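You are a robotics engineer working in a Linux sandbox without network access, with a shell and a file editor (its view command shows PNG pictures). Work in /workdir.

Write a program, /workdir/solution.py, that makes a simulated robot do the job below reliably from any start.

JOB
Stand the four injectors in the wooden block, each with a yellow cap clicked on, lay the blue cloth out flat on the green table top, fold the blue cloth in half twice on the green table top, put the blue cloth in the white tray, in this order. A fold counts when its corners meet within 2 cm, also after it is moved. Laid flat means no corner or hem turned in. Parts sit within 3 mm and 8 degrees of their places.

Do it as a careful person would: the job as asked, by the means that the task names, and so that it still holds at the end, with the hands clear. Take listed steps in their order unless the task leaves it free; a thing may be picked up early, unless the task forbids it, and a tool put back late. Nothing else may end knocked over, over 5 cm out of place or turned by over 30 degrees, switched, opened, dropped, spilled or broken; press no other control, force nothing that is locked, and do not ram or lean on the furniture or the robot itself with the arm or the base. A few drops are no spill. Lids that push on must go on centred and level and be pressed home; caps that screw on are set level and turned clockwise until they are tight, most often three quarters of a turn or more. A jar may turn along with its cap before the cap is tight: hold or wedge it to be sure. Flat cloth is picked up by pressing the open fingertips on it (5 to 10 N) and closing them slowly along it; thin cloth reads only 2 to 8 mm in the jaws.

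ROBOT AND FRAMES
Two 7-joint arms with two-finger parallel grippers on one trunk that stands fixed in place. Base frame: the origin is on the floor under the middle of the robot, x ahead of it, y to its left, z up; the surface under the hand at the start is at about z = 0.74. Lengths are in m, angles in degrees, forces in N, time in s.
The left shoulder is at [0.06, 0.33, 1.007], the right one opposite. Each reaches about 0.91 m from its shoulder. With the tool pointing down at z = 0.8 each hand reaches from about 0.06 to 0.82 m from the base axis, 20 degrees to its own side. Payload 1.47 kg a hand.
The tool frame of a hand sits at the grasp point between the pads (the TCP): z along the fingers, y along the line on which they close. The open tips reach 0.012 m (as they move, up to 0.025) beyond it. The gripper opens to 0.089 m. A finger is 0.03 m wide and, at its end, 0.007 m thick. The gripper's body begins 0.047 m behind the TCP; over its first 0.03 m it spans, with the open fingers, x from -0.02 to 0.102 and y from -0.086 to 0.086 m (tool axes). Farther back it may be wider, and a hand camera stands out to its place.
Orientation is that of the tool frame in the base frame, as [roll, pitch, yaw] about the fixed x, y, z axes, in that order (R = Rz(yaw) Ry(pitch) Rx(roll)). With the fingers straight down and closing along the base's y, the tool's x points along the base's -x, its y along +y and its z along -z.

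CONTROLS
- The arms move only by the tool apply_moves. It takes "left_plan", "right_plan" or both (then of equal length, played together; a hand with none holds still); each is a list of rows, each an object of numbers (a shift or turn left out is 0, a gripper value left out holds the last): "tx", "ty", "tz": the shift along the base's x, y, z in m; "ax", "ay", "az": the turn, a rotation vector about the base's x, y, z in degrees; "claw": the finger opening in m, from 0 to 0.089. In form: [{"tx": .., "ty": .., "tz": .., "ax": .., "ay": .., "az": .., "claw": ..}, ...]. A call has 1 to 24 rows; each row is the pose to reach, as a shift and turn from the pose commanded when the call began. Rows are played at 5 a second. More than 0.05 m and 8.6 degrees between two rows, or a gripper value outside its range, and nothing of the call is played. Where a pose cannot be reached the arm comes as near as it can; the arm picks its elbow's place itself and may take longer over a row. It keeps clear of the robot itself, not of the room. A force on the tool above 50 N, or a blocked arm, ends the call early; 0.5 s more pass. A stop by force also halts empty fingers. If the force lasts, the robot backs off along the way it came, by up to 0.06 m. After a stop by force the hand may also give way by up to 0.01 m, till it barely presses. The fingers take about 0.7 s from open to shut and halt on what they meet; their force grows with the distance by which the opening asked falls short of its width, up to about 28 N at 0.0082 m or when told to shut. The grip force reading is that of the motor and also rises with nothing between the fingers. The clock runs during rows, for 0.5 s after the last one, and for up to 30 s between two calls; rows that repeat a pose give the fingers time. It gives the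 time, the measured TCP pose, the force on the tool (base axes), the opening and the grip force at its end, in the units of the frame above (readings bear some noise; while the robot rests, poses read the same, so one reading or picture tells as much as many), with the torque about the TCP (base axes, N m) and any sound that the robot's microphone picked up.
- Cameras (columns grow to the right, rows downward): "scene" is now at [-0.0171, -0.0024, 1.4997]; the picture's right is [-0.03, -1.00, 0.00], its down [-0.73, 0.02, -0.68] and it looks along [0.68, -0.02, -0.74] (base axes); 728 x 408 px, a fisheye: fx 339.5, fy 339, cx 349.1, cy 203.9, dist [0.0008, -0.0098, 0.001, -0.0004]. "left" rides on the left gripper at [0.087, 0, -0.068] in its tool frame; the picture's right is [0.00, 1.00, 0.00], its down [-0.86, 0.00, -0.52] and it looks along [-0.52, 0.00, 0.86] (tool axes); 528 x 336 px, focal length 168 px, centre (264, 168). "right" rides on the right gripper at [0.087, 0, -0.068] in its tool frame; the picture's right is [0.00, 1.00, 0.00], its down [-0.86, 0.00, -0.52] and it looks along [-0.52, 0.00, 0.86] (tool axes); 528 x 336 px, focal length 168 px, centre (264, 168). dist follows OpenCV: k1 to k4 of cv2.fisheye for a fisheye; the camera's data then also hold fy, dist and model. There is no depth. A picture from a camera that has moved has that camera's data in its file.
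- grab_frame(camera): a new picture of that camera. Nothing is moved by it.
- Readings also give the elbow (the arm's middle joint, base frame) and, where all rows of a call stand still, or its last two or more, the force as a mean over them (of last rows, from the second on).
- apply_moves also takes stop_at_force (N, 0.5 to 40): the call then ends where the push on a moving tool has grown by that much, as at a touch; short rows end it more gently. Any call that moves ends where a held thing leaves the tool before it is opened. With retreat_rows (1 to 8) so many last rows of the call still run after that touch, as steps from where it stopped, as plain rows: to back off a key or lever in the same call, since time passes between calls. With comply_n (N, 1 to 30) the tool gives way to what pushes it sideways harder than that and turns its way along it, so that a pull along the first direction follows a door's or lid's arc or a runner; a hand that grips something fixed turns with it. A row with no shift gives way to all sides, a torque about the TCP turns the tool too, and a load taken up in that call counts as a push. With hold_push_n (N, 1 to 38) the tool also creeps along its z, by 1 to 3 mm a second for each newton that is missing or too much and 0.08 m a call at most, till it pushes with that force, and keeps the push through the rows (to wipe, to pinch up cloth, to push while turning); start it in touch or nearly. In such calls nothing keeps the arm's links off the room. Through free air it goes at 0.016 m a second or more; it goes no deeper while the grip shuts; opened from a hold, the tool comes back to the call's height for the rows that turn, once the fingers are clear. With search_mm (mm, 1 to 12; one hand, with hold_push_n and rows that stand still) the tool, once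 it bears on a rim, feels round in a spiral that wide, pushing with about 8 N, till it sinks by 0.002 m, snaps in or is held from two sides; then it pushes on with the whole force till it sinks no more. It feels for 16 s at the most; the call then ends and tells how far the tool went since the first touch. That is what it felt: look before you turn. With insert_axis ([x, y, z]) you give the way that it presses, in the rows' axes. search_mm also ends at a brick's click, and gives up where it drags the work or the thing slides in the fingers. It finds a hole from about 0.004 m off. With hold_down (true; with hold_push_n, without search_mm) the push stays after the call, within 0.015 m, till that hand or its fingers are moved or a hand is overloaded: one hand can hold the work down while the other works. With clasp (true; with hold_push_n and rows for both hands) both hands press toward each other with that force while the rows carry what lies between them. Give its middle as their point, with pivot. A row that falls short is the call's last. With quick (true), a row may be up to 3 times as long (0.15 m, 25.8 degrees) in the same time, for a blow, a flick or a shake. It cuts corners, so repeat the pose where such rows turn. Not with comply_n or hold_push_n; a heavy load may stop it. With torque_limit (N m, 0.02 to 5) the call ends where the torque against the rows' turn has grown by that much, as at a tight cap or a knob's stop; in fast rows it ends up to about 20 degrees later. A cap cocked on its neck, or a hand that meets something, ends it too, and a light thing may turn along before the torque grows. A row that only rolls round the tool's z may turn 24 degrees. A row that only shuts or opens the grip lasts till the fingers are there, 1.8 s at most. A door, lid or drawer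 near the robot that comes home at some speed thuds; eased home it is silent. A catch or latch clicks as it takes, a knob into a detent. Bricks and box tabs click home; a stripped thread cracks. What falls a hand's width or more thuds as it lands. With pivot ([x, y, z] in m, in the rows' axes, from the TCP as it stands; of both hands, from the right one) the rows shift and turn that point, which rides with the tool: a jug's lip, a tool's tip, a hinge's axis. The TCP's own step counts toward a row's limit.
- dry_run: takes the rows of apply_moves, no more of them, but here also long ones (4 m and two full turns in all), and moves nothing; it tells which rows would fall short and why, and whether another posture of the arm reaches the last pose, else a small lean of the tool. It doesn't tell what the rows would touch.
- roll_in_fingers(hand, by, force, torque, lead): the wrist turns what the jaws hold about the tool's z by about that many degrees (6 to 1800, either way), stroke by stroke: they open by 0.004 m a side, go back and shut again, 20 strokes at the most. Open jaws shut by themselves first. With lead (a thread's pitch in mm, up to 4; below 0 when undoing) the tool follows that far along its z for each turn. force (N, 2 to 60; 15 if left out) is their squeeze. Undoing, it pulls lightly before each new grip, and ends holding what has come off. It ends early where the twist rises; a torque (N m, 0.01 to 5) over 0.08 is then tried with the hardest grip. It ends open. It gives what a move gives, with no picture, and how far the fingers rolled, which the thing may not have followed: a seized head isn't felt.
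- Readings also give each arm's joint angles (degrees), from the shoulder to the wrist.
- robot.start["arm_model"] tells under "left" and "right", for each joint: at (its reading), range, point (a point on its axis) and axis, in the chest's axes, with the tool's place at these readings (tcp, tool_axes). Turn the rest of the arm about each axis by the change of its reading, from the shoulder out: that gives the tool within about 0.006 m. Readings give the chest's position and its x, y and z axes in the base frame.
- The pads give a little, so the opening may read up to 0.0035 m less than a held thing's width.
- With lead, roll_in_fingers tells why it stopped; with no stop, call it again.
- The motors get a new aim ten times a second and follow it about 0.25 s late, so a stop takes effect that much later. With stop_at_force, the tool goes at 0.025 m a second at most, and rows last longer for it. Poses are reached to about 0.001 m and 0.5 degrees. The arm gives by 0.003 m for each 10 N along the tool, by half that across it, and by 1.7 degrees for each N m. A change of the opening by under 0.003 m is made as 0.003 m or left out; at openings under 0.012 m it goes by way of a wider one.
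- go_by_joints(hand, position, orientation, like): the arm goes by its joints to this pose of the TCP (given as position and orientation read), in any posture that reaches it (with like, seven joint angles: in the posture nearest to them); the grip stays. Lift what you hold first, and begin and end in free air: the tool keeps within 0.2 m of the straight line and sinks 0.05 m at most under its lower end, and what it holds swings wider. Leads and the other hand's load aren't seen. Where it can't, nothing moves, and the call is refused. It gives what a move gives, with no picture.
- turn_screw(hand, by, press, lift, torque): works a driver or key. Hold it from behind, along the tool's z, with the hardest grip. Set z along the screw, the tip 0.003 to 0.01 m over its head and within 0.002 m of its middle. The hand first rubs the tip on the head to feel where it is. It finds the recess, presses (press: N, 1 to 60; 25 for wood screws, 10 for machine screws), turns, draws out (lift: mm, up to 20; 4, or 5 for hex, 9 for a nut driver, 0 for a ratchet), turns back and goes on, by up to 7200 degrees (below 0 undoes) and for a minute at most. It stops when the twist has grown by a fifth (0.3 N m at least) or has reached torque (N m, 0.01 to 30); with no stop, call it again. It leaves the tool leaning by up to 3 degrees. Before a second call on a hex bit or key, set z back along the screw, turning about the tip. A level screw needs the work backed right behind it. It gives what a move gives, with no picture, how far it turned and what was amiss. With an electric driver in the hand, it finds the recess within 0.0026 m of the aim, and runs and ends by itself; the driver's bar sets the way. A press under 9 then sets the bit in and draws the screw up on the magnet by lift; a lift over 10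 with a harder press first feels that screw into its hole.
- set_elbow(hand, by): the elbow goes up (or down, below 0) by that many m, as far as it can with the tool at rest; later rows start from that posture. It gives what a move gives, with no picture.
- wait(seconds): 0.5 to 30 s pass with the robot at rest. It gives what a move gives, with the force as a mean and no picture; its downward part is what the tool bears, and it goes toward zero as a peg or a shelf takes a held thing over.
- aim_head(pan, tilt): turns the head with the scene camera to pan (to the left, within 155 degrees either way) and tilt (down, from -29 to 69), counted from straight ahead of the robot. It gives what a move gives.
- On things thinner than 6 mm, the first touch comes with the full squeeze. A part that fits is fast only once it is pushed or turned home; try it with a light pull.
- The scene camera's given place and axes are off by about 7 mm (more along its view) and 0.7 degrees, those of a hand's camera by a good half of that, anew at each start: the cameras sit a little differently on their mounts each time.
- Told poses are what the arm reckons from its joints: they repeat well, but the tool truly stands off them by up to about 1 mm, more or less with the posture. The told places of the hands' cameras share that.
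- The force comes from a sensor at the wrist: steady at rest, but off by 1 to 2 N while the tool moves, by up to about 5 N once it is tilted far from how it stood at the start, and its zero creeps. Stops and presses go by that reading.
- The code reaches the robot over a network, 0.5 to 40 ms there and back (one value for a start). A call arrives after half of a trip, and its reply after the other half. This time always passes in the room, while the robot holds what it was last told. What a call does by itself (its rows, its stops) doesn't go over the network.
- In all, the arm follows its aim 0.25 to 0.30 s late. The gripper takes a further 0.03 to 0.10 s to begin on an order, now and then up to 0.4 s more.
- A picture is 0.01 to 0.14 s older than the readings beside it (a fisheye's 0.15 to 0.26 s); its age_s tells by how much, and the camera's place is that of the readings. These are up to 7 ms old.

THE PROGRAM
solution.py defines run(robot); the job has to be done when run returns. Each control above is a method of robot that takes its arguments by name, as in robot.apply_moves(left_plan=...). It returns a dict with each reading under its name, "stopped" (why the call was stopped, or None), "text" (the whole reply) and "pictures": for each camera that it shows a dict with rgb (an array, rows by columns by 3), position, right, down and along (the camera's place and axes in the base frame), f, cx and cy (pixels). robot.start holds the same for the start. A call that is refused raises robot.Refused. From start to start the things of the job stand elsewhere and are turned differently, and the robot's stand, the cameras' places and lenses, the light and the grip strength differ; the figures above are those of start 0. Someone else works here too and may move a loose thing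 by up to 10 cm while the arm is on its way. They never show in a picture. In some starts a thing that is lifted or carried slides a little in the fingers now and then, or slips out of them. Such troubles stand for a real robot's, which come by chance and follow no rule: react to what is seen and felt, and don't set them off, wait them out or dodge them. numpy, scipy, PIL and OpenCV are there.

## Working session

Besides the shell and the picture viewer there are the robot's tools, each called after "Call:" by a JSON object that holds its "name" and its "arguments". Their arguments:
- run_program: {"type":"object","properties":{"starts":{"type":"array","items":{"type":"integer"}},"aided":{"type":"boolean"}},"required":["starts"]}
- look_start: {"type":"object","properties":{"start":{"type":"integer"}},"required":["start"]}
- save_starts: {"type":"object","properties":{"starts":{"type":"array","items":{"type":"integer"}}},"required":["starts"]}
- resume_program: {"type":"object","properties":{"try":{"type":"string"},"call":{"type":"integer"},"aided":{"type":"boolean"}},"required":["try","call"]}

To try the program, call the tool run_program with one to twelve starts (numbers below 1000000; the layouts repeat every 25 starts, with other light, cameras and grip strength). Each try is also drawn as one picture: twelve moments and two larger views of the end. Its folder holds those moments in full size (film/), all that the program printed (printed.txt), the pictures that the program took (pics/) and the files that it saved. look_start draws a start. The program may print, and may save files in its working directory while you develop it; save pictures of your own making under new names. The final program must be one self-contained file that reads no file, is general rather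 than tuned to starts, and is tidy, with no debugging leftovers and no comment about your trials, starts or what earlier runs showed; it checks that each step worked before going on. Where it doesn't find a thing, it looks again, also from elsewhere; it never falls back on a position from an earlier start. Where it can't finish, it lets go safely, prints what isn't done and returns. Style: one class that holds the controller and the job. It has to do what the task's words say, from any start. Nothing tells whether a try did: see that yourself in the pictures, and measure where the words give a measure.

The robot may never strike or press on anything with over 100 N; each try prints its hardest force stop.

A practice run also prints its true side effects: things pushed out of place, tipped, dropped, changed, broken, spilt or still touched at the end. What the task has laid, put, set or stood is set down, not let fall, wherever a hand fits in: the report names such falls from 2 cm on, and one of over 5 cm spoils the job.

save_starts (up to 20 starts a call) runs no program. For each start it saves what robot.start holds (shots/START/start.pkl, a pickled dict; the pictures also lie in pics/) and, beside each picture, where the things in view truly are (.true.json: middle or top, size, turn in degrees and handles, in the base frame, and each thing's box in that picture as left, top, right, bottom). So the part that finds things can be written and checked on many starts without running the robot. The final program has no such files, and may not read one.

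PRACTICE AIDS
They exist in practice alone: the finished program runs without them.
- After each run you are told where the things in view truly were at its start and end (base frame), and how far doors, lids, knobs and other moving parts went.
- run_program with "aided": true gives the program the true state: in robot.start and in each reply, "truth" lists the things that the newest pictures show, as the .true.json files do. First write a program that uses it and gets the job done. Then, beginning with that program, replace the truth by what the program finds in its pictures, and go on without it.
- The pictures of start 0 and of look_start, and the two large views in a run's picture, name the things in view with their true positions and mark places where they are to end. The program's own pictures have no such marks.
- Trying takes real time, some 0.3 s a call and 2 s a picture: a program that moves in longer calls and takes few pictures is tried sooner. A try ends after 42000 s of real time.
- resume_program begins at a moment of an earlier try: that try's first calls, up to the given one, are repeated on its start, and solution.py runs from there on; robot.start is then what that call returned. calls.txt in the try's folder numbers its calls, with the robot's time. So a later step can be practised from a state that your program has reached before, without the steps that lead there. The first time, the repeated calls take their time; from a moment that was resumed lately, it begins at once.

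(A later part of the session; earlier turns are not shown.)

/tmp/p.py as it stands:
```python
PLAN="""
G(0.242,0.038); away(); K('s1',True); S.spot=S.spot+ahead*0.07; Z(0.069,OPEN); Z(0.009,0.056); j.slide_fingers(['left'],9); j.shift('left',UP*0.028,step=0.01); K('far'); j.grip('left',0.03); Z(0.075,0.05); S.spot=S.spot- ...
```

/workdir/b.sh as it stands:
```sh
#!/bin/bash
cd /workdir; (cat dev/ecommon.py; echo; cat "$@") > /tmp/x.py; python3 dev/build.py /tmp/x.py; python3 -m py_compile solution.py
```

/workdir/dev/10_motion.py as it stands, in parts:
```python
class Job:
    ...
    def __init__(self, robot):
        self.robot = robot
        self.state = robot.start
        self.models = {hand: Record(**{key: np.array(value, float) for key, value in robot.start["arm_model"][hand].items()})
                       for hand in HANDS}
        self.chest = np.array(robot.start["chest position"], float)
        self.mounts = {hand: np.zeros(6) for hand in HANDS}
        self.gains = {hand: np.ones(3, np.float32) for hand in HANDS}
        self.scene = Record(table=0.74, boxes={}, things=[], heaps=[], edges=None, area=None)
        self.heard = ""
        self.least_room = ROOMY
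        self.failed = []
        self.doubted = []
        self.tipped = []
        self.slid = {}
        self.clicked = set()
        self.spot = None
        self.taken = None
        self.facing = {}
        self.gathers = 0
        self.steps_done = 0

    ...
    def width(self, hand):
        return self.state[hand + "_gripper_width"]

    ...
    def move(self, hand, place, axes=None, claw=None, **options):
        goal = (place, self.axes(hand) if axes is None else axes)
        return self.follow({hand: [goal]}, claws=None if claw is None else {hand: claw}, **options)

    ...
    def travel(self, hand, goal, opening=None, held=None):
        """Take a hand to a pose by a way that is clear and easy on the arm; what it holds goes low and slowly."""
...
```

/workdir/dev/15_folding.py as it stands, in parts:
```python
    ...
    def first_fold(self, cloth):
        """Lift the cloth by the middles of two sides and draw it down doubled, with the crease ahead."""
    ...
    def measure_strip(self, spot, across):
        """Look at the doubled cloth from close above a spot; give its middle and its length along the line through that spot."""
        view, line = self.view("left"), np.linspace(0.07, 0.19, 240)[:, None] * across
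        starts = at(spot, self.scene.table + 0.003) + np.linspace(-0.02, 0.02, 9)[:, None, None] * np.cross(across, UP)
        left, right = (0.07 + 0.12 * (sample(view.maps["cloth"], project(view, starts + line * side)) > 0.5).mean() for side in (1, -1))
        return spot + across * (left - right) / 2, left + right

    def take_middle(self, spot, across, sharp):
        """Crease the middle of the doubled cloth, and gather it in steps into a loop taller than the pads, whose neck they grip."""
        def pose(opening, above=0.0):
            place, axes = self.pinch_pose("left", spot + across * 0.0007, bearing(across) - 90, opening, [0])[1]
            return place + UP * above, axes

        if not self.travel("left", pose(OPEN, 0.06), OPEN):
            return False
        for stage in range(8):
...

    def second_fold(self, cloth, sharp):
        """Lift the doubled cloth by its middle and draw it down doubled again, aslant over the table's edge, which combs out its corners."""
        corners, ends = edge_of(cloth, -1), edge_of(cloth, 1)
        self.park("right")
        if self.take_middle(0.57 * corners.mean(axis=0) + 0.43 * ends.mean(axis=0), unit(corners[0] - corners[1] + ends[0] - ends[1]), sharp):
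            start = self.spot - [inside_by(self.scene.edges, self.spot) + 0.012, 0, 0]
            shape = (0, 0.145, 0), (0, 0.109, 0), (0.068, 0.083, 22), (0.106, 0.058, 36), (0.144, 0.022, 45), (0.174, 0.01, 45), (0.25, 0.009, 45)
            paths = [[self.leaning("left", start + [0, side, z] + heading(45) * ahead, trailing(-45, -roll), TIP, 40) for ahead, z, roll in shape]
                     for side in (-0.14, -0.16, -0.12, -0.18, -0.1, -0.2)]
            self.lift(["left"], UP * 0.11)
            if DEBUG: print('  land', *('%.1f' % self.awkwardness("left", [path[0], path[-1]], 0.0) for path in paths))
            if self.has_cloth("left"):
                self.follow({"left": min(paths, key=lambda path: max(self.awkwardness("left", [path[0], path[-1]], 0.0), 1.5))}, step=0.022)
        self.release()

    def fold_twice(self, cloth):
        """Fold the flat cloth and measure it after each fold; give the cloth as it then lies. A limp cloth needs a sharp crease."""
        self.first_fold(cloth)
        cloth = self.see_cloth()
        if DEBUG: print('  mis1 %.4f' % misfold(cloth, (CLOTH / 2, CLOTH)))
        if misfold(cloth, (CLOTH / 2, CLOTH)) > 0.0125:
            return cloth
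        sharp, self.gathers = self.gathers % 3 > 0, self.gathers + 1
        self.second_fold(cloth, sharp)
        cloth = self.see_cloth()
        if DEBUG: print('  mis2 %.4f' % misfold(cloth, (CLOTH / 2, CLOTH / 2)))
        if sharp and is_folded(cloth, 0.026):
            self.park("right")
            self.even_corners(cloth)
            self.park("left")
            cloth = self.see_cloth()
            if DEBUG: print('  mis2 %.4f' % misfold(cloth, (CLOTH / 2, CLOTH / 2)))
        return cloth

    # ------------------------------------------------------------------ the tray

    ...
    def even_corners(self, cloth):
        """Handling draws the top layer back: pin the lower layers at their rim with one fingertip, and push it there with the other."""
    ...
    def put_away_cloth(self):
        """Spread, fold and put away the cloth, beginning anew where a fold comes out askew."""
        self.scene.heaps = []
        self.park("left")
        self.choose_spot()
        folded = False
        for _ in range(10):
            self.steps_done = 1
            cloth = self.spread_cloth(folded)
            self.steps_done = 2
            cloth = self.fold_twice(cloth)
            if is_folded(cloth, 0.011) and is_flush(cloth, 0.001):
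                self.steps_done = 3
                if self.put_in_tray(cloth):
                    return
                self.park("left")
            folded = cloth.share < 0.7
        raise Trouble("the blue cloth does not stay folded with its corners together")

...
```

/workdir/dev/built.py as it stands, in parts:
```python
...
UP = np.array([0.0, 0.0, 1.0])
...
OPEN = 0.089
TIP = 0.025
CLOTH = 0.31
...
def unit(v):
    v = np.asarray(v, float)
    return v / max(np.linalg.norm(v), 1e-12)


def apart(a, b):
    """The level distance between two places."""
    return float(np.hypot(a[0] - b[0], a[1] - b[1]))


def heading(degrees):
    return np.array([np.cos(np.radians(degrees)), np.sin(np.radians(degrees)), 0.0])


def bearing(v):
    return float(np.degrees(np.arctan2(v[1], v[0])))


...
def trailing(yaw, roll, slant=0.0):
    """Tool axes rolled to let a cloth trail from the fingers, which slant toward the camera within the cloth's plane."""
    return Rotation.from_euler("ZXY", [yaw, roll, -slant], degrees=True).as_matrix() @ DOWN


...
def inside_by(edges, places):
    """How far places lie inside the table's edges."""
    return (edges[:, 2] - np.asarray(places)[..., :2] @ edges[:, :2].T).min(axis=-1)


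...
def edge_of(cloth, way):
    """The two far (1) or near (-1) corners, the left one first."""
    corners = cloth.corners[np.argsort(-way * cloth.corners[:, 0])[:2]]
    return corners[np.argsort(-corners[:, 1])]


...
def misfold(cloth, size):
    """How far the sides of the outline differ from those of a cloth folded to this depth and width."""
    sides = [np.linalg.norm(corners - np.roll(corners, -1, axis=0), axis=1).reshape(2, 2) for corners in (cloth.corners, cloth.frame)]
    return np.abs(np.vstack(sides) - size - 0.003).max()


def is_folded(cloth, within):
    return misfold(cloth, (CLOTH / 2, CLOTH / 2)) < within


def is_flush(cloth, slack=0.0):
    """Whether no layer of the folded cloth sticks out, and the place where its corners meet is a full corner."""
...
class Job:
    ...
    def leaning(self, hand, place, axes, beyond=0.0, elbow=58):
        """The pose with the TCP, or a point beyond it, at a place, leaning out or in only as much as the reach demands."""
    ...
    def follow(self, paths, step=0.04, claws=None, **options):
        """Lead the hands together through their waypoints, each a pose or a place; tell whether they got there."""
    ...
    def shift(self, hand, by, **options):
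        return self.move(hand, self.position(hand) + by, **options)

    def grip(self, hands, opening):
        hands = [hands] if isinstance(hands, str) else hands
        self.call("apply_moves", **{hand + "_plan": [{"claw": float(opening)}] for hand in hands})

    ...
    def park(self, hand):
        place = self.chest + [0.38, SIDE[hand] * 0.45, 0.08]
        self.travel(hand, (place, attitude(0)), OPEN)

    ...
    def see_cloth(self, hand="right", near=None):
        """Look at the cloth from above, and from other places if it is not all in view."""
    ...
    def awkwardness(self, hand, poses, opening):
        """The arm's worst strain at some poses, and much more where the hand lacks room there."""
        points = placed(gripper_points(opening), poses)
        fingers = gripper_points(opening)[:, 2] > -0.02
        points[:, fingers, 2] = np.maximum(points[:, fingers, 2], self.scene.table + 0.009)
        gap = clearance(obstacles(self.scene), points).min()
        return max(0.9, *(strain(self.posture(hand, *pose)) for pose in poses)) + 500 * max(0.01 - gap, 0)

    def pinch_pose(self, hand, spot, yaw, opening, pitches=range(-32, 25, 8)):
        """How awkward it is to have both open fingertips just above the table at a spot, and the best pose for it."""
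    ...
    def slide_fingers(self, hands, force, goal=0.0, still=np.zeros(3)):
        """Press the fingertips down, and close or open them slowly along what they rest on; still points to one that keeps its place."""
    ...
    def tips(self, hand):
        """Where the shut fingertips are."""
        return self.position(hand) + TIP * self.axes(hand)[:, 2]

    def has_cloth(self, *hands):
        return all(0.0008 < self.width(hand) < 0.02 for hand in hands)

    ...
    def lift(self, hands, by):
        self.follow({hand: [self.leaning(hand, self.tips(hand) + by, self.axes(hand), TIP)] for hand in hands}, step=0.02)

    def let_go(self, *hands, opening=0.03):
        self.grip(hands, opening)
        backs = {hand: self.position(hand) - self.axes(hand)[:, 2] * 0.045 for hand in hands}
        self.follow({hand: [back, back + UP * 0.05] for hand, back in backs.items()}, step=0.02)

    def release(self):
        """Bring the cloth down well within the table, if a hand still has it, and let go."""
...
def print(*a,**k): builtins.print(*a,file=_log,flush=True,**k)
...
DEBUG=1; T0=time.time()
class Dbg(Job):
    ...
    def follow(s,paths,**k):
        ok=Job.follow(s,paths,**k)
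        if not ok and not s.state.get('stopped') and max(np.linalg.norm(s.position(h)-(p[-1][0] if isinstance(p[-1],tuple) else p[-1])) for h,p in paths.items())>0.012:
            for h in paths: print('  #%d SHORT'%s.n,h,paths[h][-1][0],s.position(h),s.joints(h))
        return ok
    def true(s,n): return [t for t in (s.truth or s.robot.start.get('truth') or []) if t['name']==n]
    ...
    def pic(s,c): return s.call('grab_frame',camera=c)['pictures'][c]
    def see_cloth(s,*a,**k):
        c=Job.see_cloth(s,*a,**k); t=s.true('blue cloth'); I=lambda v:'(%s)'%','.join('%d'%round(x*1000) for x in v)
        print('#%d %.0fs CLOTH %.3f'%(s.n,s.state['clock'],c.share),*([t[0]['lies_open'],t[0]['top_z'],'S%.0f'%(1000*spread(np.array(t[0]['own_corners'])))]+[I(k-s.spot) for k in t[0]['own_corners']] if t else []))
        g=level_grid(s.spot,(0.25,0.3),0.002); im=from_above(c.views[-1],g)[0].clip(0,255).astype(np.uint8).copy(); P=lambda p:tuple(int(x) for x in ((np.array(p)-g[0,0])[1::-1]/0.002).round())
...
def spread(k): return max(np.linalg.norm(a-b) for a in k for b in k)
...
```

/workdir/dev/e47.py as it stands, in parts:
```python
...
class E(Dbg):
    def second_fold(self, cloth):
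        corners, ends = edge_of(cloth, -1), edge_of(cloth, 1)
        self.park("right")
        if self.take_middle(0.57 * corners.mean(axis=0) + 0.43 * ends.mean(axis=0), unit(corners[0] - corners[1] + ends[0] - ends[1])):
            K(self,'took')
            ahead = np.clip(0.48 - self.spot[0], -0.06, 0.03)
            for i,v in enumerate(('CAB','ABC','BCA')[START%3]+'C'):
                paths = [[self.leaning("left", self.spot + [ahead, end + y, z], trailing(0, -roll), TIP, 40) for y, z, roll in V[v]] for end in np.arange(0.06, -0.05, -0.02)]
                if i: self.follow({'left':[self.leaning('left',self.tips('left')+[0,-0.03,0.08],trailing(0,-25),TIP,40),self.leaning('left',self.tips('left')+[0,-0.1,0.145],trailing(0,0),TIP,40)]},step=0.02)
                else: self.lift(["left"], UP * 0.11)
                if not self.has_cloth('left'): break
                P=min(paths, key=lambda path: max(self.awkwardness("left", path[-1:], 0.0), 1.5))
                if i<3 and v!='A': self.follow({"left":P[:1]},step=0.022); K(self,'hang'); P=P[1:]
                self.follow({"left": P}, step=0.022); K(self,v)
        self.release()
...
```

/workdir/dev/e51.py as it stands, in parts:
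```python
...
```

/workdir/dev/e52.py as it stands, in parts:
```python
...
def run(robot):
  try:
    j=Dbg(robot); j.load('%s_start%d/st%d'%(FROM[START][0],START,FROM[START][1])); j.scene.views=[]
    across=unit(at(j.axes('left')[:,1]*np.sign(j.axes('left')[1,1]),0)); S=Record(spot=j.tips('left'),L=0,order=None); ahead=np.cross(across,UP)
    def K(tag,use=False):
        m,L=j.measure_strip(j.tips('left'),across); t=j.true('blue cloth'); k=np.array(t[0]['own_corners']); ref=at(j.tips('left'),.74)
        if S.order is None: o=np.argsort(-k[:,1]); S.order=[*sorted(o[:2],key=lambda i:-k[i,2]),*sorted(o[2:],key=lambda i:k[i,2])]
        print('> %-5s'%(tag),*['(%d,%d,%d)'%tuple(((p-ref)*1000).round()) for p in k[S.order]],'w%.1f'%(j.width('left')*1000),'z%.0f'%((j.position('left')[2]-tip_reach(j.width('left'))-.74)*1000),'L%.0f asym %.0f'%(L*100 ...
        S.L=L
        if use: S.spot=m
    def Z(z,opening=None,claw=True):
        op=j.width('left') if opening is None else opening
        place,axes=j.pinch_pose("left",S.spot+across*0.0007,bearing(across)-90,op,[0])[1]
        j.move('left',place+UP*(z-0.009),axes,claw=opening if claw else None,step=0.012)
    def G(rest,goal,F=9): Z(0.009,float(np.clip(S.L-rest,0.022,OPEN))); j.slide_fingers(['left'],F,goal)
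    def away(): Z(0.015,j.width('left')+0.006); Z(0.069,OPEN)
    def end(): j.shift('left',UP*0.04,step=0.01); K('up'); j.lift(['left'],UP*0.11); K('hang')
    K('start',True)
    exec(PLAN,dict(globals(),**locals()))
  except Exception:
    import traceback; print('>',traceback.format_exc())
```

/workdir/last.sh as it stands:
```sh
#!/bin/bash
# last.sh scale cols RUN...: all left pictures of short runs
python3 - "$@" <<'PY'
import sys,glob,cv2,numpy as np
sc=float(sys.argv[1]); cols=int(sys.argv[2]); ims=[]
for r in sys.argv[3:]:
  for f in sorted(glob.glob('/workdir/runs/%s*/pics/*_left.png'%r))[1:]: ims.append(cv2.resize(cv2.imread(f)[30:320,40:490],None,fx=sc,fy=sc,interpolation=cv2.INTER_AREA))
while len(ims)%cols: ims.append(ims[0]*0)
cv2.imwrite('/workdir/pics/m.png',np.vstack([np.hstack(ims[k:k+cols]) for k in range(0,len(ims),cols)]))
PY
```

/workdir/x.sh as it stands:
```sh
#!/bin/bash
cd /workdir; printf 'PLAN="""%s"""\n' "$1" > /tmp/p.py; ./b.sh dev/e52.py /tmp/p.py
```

View /workdir/pics/m.png

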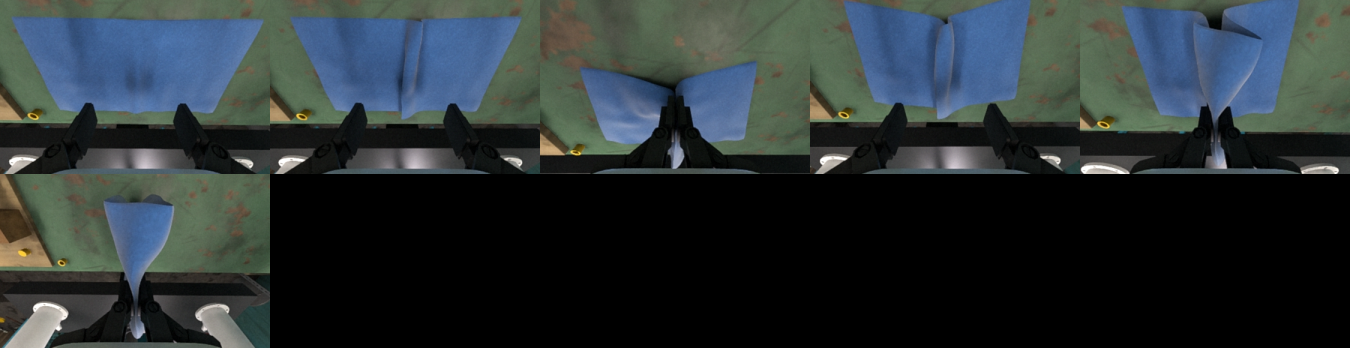

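```bash
cd /workdir && python3 - <<'PY'
p='dev/15_folding.py'; s=open(p).read()
a=s.index('    def second_fold('); b=s.index('    def fold_twice(')
s=s[:a]+'''    def lay_aslant(self):
        """Draw the cloth that hangs from the left hand down aslant over the table's edge, which combs out its corners."""
        start = self.spot - [inside_by(self.scene.edges, self.spot) + 0.012, 0, 0]
        shape = (0, 0.145, 0), (0, 0.109, 0), (0.068, 0.083, 22), (0.106, 0.058, 36), (0.144, 0.022, 45), (0.174, 0.01, 45), (0.25, 0.009, 45)
        paths = [[self.leaning("left", start + [0, side, z] + heading(45) * ahead, trailing(-45, -roll), TIP, 40) for ahead, z, roll in shape]
                 for side in (-0.14, -0.16, -0.12, -0.18, -0.1, -0.2)]
        self.follow({"left": min(paths, key=lambda path: max(self.awkwardness("left", [path[0], path[-1]], 0.0), 1.5))}, step=0.022)

    def second_fold(self, cloth, sharp):
        """Lift the doubled cloth by its middle and lay it down doubled again."""
        corners, ends = edge_of(cloth, -1), edge_of(cloth, 1)
        self.park("right")
        if self.take_middle(0.57 * corners.mean(axis=0) + 0.43 * ends.mean(axis=0), unit(corners[0] - corners[1] + ends[0] - ends[1]), sharp):
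            self.lift(["left"], UP * 0.11)
            if self.has_cloth("left"):
                self.lay_aslant()
        self.release()

'''+s[b:]
open(p,'w').write(s)
p='dev/e52.py'; s=open(p).read()
s=s.replace("    K('start',True)","""    def far(op,lift,d=0.07):
        S.spot=S.spot+ahead*d; Z(0.069,op); Z(0.009,op); j.slide_fingers(['left'],9); j.shift('left',UP*lift,step=0.01); K('far'); j.grip('left',0.03); Z(0.085,0.05); S.spot=S.spot-ahead*d; Z(0.075,OPEN); K('cone',True)
    def land():
        j.lay_aslant(); j.let_go('left'); j.pic('left'); k=np.array(j.true('blue cloth')[0]['own_corners'])[S.order]
        print('> land S%.0f'%(spread(k)*1000),*['(%d,%d,%d)'%tuple(np.round([(p-k[0])@heading(45)*1000,(p-k[0])@heading(135)*1000,p[2]*1000-740])) for p in k],'top%.0f'%(j.true('blue cloth')[0]['top_z']*1000-740))
    K('start',True)""")
open(p,'w').write(s)
PY
./x.sh "far(0.054,0.036); G(0.205,0); end(); land()"
```

```text
(no output)
```

Call:
{"name": "resume_program", "arguments": {"try": "115_start262", "call": 247, "aided": true}}

```text
start 262: the program ran to its end; ended at 579 s after 28 calls; force stops 0; side effects: none; picture: runs/145_start262/film.png
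truly, at the start (base frame, m): tested injector middle [0.52, 0.394, 0.802], turned -90.0 degrees; tested injector middle [0.481, 0.395, 0.764], turned -161.0 degrees; tested injector middle [0.461, 0.345, 0.764], turned 0.0 degrees; tested injector middle [0.479, 0.264, 0.781], turned -53.0 degrees; yellow dust cap middle [0.346, 0.268, 0.759], turned -115.0 degrees; yellow dust cap middle [0.331, 0.433, 0.748], turned 0.0 degrees; yellow dust cap middle [0.31, 0.193, 0.747], turned -105.0 degrees; yellow dust cap middle [0.372, 0.409, 0.759], turned -101.0 degrees; blue cloth middle [0.447, -0.34, 0.76], its own corners [[0.555, -0.309, 0.747], [0.512, -0.403, 0.741], [0.356, -0.345, 0.741], [0.445, -0.255, 0.748]], 24% lying open; green table top top [0.62, 0.14, 0.74], turned -90.0 degrees; cloth tray top [0.723, 0.309, 0.744], turned -86.0 degrees; carrying block middle [0.418, 0.325, 0.777], turned -91.0 degrees; injector board middle [0.43, 0.325, 0.77], turned -90.0 degrees; white tray middle [0.723, 0.309, 0.751], turned -86.0 degrees; orange t-shirt middle [0.413, 0.605, 0.783], its own corners (two of the hem, then the upper outer ends) [[0.294, 0.605, 0.749], [0.452, 0.621, 0.745], [0.314, 0.489, 0.756], [0.336, 0.686, 0.749]], the middle of its top edge [0.541, 0.534, 0.746], 14% lying open; laundry tray middle [0.42, 0.597, 0.762], turned -90.0 degrees
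truly, at the end (base frame, m): tested injector middle [0.52, 0.394, 0.802], turned -90.0 degrees; tested injector middle [0.481, 0.395, 0.764], turned -161.0 degrees; tested injector middle [0.479, 0.264, 0.781], turned -53.0 degrees; yellow dust cap middle [0.31, 0.193, 0.747], turned -105.0 degrees; blue cloth middle [0.415, -0.004, 0.744], its own corners [[0.312, -0.002, 0.741], [0.312, -0.008, 0.741], [0.312, -0.013, 0.741], [0.311, -0.008, 0.748]], 27% lying open; cloth tray top [0.723, 0.309, 0.744], turned -86.0 degrees; carrying block middle [0.418, 0.325, 0.777], turned -91.0 degrees; injector board middle [0.43, 0.325, 0.77], turned -90.0 degrees; red peg middle [0.635, -0.205, 0.746], turned -4.0 degrees; white tray middle [0.723, 0.309, 0.751], turned -86.0 degrees; yellow peg middle [0.635, -0.255, 0.746], turned 5.0 degrees; peg tin middle [0.745, -0.225, 0.755], turned 0.0 degrees
```

Call:
{"name": "resume_program", "arguments": {"try": "115_start255", "call": 264, "aided": true}}

```text
start 255: the program ran to its end; ended at 623 s after 28 calls; force stops 0; side effects: none; picture: runs/146_start255/film.png
truly, at the start (base frame, m): tested injector middle [0.57, 0.344, 0.802], turned -90.0 degrees; tested injector middle [0.57, 0.298, 0.802], turned -90.0 degrees; tested injector middle [0.57, 0.252, 0.802], turned -90.0 degrees; tested injector middle [0.57, 0.206, 0.802], turned -90.0 degrees; yellow dust cap middle [0.357, 0.352, 0.759], turned 44.0 degrees; yellow dust cap middle [0.392, 0.323, 0.759], turned -179.0 degrees; yellow dust cap middle [0.358, 0.251, 0.759], turned -65.0 degrees; yellow dust cap middle [0.534, 0.341, 0.759], turned -178.0 degrees; blue cloth middle [0.464, -0.365, 0.757], its own corners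 [[0.593, -0.367, 0.741], [0.509, -0.436, 0.741], [0.407, -0.371, 0.741], [0.472, -0.239, 0.741]], 30% lying open; green table top top [0.67, 0.09, 0.74], turned -90.0 degrees; cloth tray top [0.754, 0.264, 0.744], turned -95.0 degrees; carrying block middle [0.472, 0.275, 0.777], turned -90.0 degrees; injector board middle [0.48, 0.275, 0.77], turned -90.0 degrees
truly, at the end (base frame, m): tested injector middle [0.57, 0.344, 0.802], turned -90.0 degrees; tested injector middle [0.57, 0.298, 0.802], turned -90.0 degrees; tested injector middle [0.57, 0.252, 0.802], turned -90.0 degrees; tested injector middle [0.57, 0.206, 0.802], turned -90.0 degrees; blue cloth middle [0.465, -0.046, 0.744], its own corners [[0.36, -0.037, 0.741], [0.361, -0.047, 0.741], [0.357, -0.047, 0.743], [0.362, -0.045, 0.752]], 27% lying open; cloth tray top [0.754, 0.264, 0.744], turned -95.0 degrees; carrying block middle [0.472, 0.275, 0.777], turned -90.0 degrees; injector board middle [0.48, 0.275, 0.77], turned -90.0 degrees; red peg middle [0.685, -0.255, 0.746], turned -4.0 degrees; white tray middle [0.754, 0.264, 0.751], turned -95.0 degrees; yellow peg middle [0.685, -0.305, 0.746], turned 5.0 degrees; peg tin middle [0.795, -0.275, 0.755], turned 0.0 degrees
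```

```bash
cd /workdir; grep -h -E '^>|drag|STOP|TEXT|SHORT' runs/14[56]*/log.txt; ./last.sh 0.5 6 145 146
```

```text
> start (-67,152,3) (-67,152,1) (-65,-155,1) (-66,-155,7) w88.8 z69 L313 asym -4 top10 F 0.0
> far   (-112,147,3) (-112,146,1) (-113,-152,1) (-114,-151,6) w4.0 z32 L266 asym -7 top46 F 27.9
> cone  (-43,148,3) (-43,147,1) (-44,-152,1) (-45,-152,6) w88.8 z75 L291 asym -4 top33 F 0.1
> up    (-50,98,3) (-51,100,1) (-57,-98,1) (-58,-97,7) w4.0 z37 L197 asym -3 top84 F 28.0
> hang  (-55,12,36) (-59,3,37) (-53,4,35) (-59,-15,37) w4.0 z147 L140 asym -0 top194 F 27.8
> land S11 (0,0,1) (-4,-4,1) (-8,-8,1) (-5,-4,8) top15
> start (-67,152,2) (-64,150,1) (-66,-160,1) (-65,-156,10) w88.8 z68 L315 asym -5 top10 F 0.0
> far   (-119,153,2) (-117,151,1) (-113,-159,1) (-113,-155,10) w4.8 z32 L276 asym -1 top45 F 18.1
> cone  (-49,153,2) (-47,151,1) (-43,-159,1) (-43,-155,10) w88.8 z74 L300 asym -3 top32 F 0.1
> up    (-62,101,2) (-60,99,1) (-60,-102,1) (-60,-97,9) w4.3 z36 L204 asym 2 top82 F 8.5
> hang  (-69,12,38) (-61,1,35) (-60,-4,31) (-60,-22,38) w4.3 z146 L140 asym -0 top192 F 8.9
> land S14 (0,0,1) (-6,-8,1) (-9,-5,3) (-4,-7,12) top13
```

View /workdir/pics/m.png

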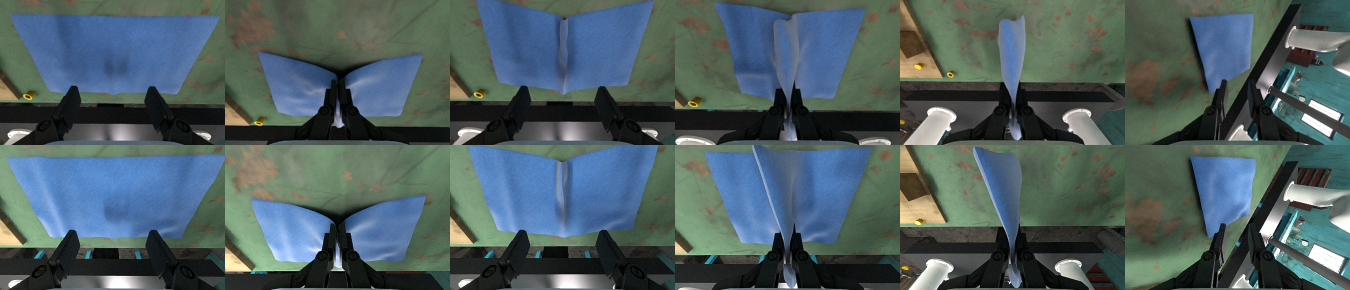

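```bash
cd /workdir && grep -B1 "mis1" runs/143_start306/log.txt | head -1; python3 - <<'PY'
p='dev/15_folding.py'; s=open(p).read()
a=s.index('    def take_middle('); b=s.index('    def lay_aslant(')
s=s[:a]+'''    def straddle(self, spot, across, opening, above=0.0):
        """Bring the left fingertips to both sides of a spot, just above the cloth or higher; tell whether they got there."""
        place, axes = self.pinch_pose("left", spot + across * 0.0007, bearing(across) - 90, opening, [0])[1]
        return self.move("left", place + UP * above, axes, claw=opening, step=0.012)

    def gather(self, spot, across, opening, goal, ahead=0.0):
        """Push up a ridge at a spot or ahead of it, lift it a little if the fingers shut, and go back up above the spot."""
        station = spot + np.cross(across, UP) * ahead
        if self.straddle(station, across, opening, 0.06) and self.straddle(station, across, opening):
            self.slide_fingers(["left"], 9, goal)
            if goal:
                self.straddle(station, across, goal + 0.006, 0.006)
            else:
                self.shift("left", UP * 0.036, step=0.01)
                self.grip("left", 0.03)
                self.straddle(station, across, 0.05, 0.076)
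        self.straddle(spot, across, OPEN, 0.064)

    def take_middle(self, spot, across):
        """Gather the middle of the doubled cloth into a loop taller than the pads, and grip its neck.

        A low ridge is made first and pinched sharp at its far end, so that even a limp cloth rises evenly.
        """
        place, axes = self.pinch_pose("left", spot, bearing(across) - 90, OPEN, [0])[1]
        if not self.travel("left", (place + UP * 0.06, axes), OPEN):
            return False
        for ridge in (0.04, 0.028), (0.054, 0.0, 0.07):
            spot = self.measure_strip(spot, across)[0]
            self.gather(spot, across, *ridge)
        for step in range(7):
            spot, length = self.measure_strip(spot, across)
            opening = min(length - 0.205, OPEN)
            if length > 0.302:
                self.gather(spot, across, min(length - 0.242, OPEN), 0.038)
                continue
            if opening < 0.04 or not self.straddle(spot, across, opening):
                break
            self.slide_fingers(["left"], 9)
            self.shift("left", UP * 0.04, step=0.01)
            middle, rest = self.measure_strip(self.tips("left"), across)
            uneven = max(2 * apart(middle, self.tips("left")), rest - 0.208)
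            if DEBUG: print('  #%d loop' % self.n, step, 'op %.1f w %.1f asym %.1f rest %.0f' % (opening * 1000, self.width("left") * 1000, 2000 * (middle - self.tips("left")) @ across, rest * 1000))
            if 0.003 < self.width("left") < 0.0095 and uneven < 0.008 + 0.002 * step:
                return True
            self.shift("left", -UP * 0.035, step=0.01)
            self.slide_fingers(["left"], 9, opening)
            self.straddle(spot, across, OPEN, 0.006)
            self.straddle(spot, across, OPEN, 0.06)
        return False

'''+s[b:]
s=s.replace("def second_fold(self, cloth, sharp):","def second_fold(self, cloth):").replace("ends[0] - ends[1]), sharp):","ends[0] - ends[1])):")
a=s.index('    def fold_twice('); b=s.index('    # ------------------------------------------------------------------ the tray')
s=s[:a]+'''    def fold_twice(self, cloth):
        """Fold the flat cloth and measure it after each fold; give the cloth as it then lies."""
        self.first_fold(cloth)
        cloth = self.see_cloth()
        if DEBUG: print('  mis1 %.4f' % misfold(cloth, (CLOTH / 2, CLOTH)))
        if misfold(cloth, (CLOTH / 2, CLOTH)) < 0.02:
            self.second_fold(cloth)
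            cloth = self.see_cloth()
            if DEBUG: print('  mis2 %.4f' % misfold(cloth, (CLOTH / 2, CLOTH / 2)))
        if is_folded(cloth, 0.026) and not is_flush(cloth):
            self.park("right")
            self.even_corners(cloth)
            self.park("left")
            cloth = self.see_cloth()
            if DEBUG: print('  mis2 %.4f' % misfold(cloth, (CLOTH / 2, CLOTH / 2)))
        return cloth

'''+s[b:]
s=s.replace("if is_folded(cloth, 0.011) and is_flush(cloth, 0.001):","if is_folded(cloth, 0.0135) and is_flush(cloth, 0.0015):")
open(p,'w').write(s)
p='dev/10_motion.py'; s=open(p).read()
s=s.replace("        self.gathers = 0\n","")
open(p,'w').write(s)
PY
./b.sh dev/e51.py
```

```text
#771 1542s CLOTH 0.527 0.52 0.753 S320 (-120,-163,2) (-122,-156,5) (-128,157,4) (-127,154,1)
```

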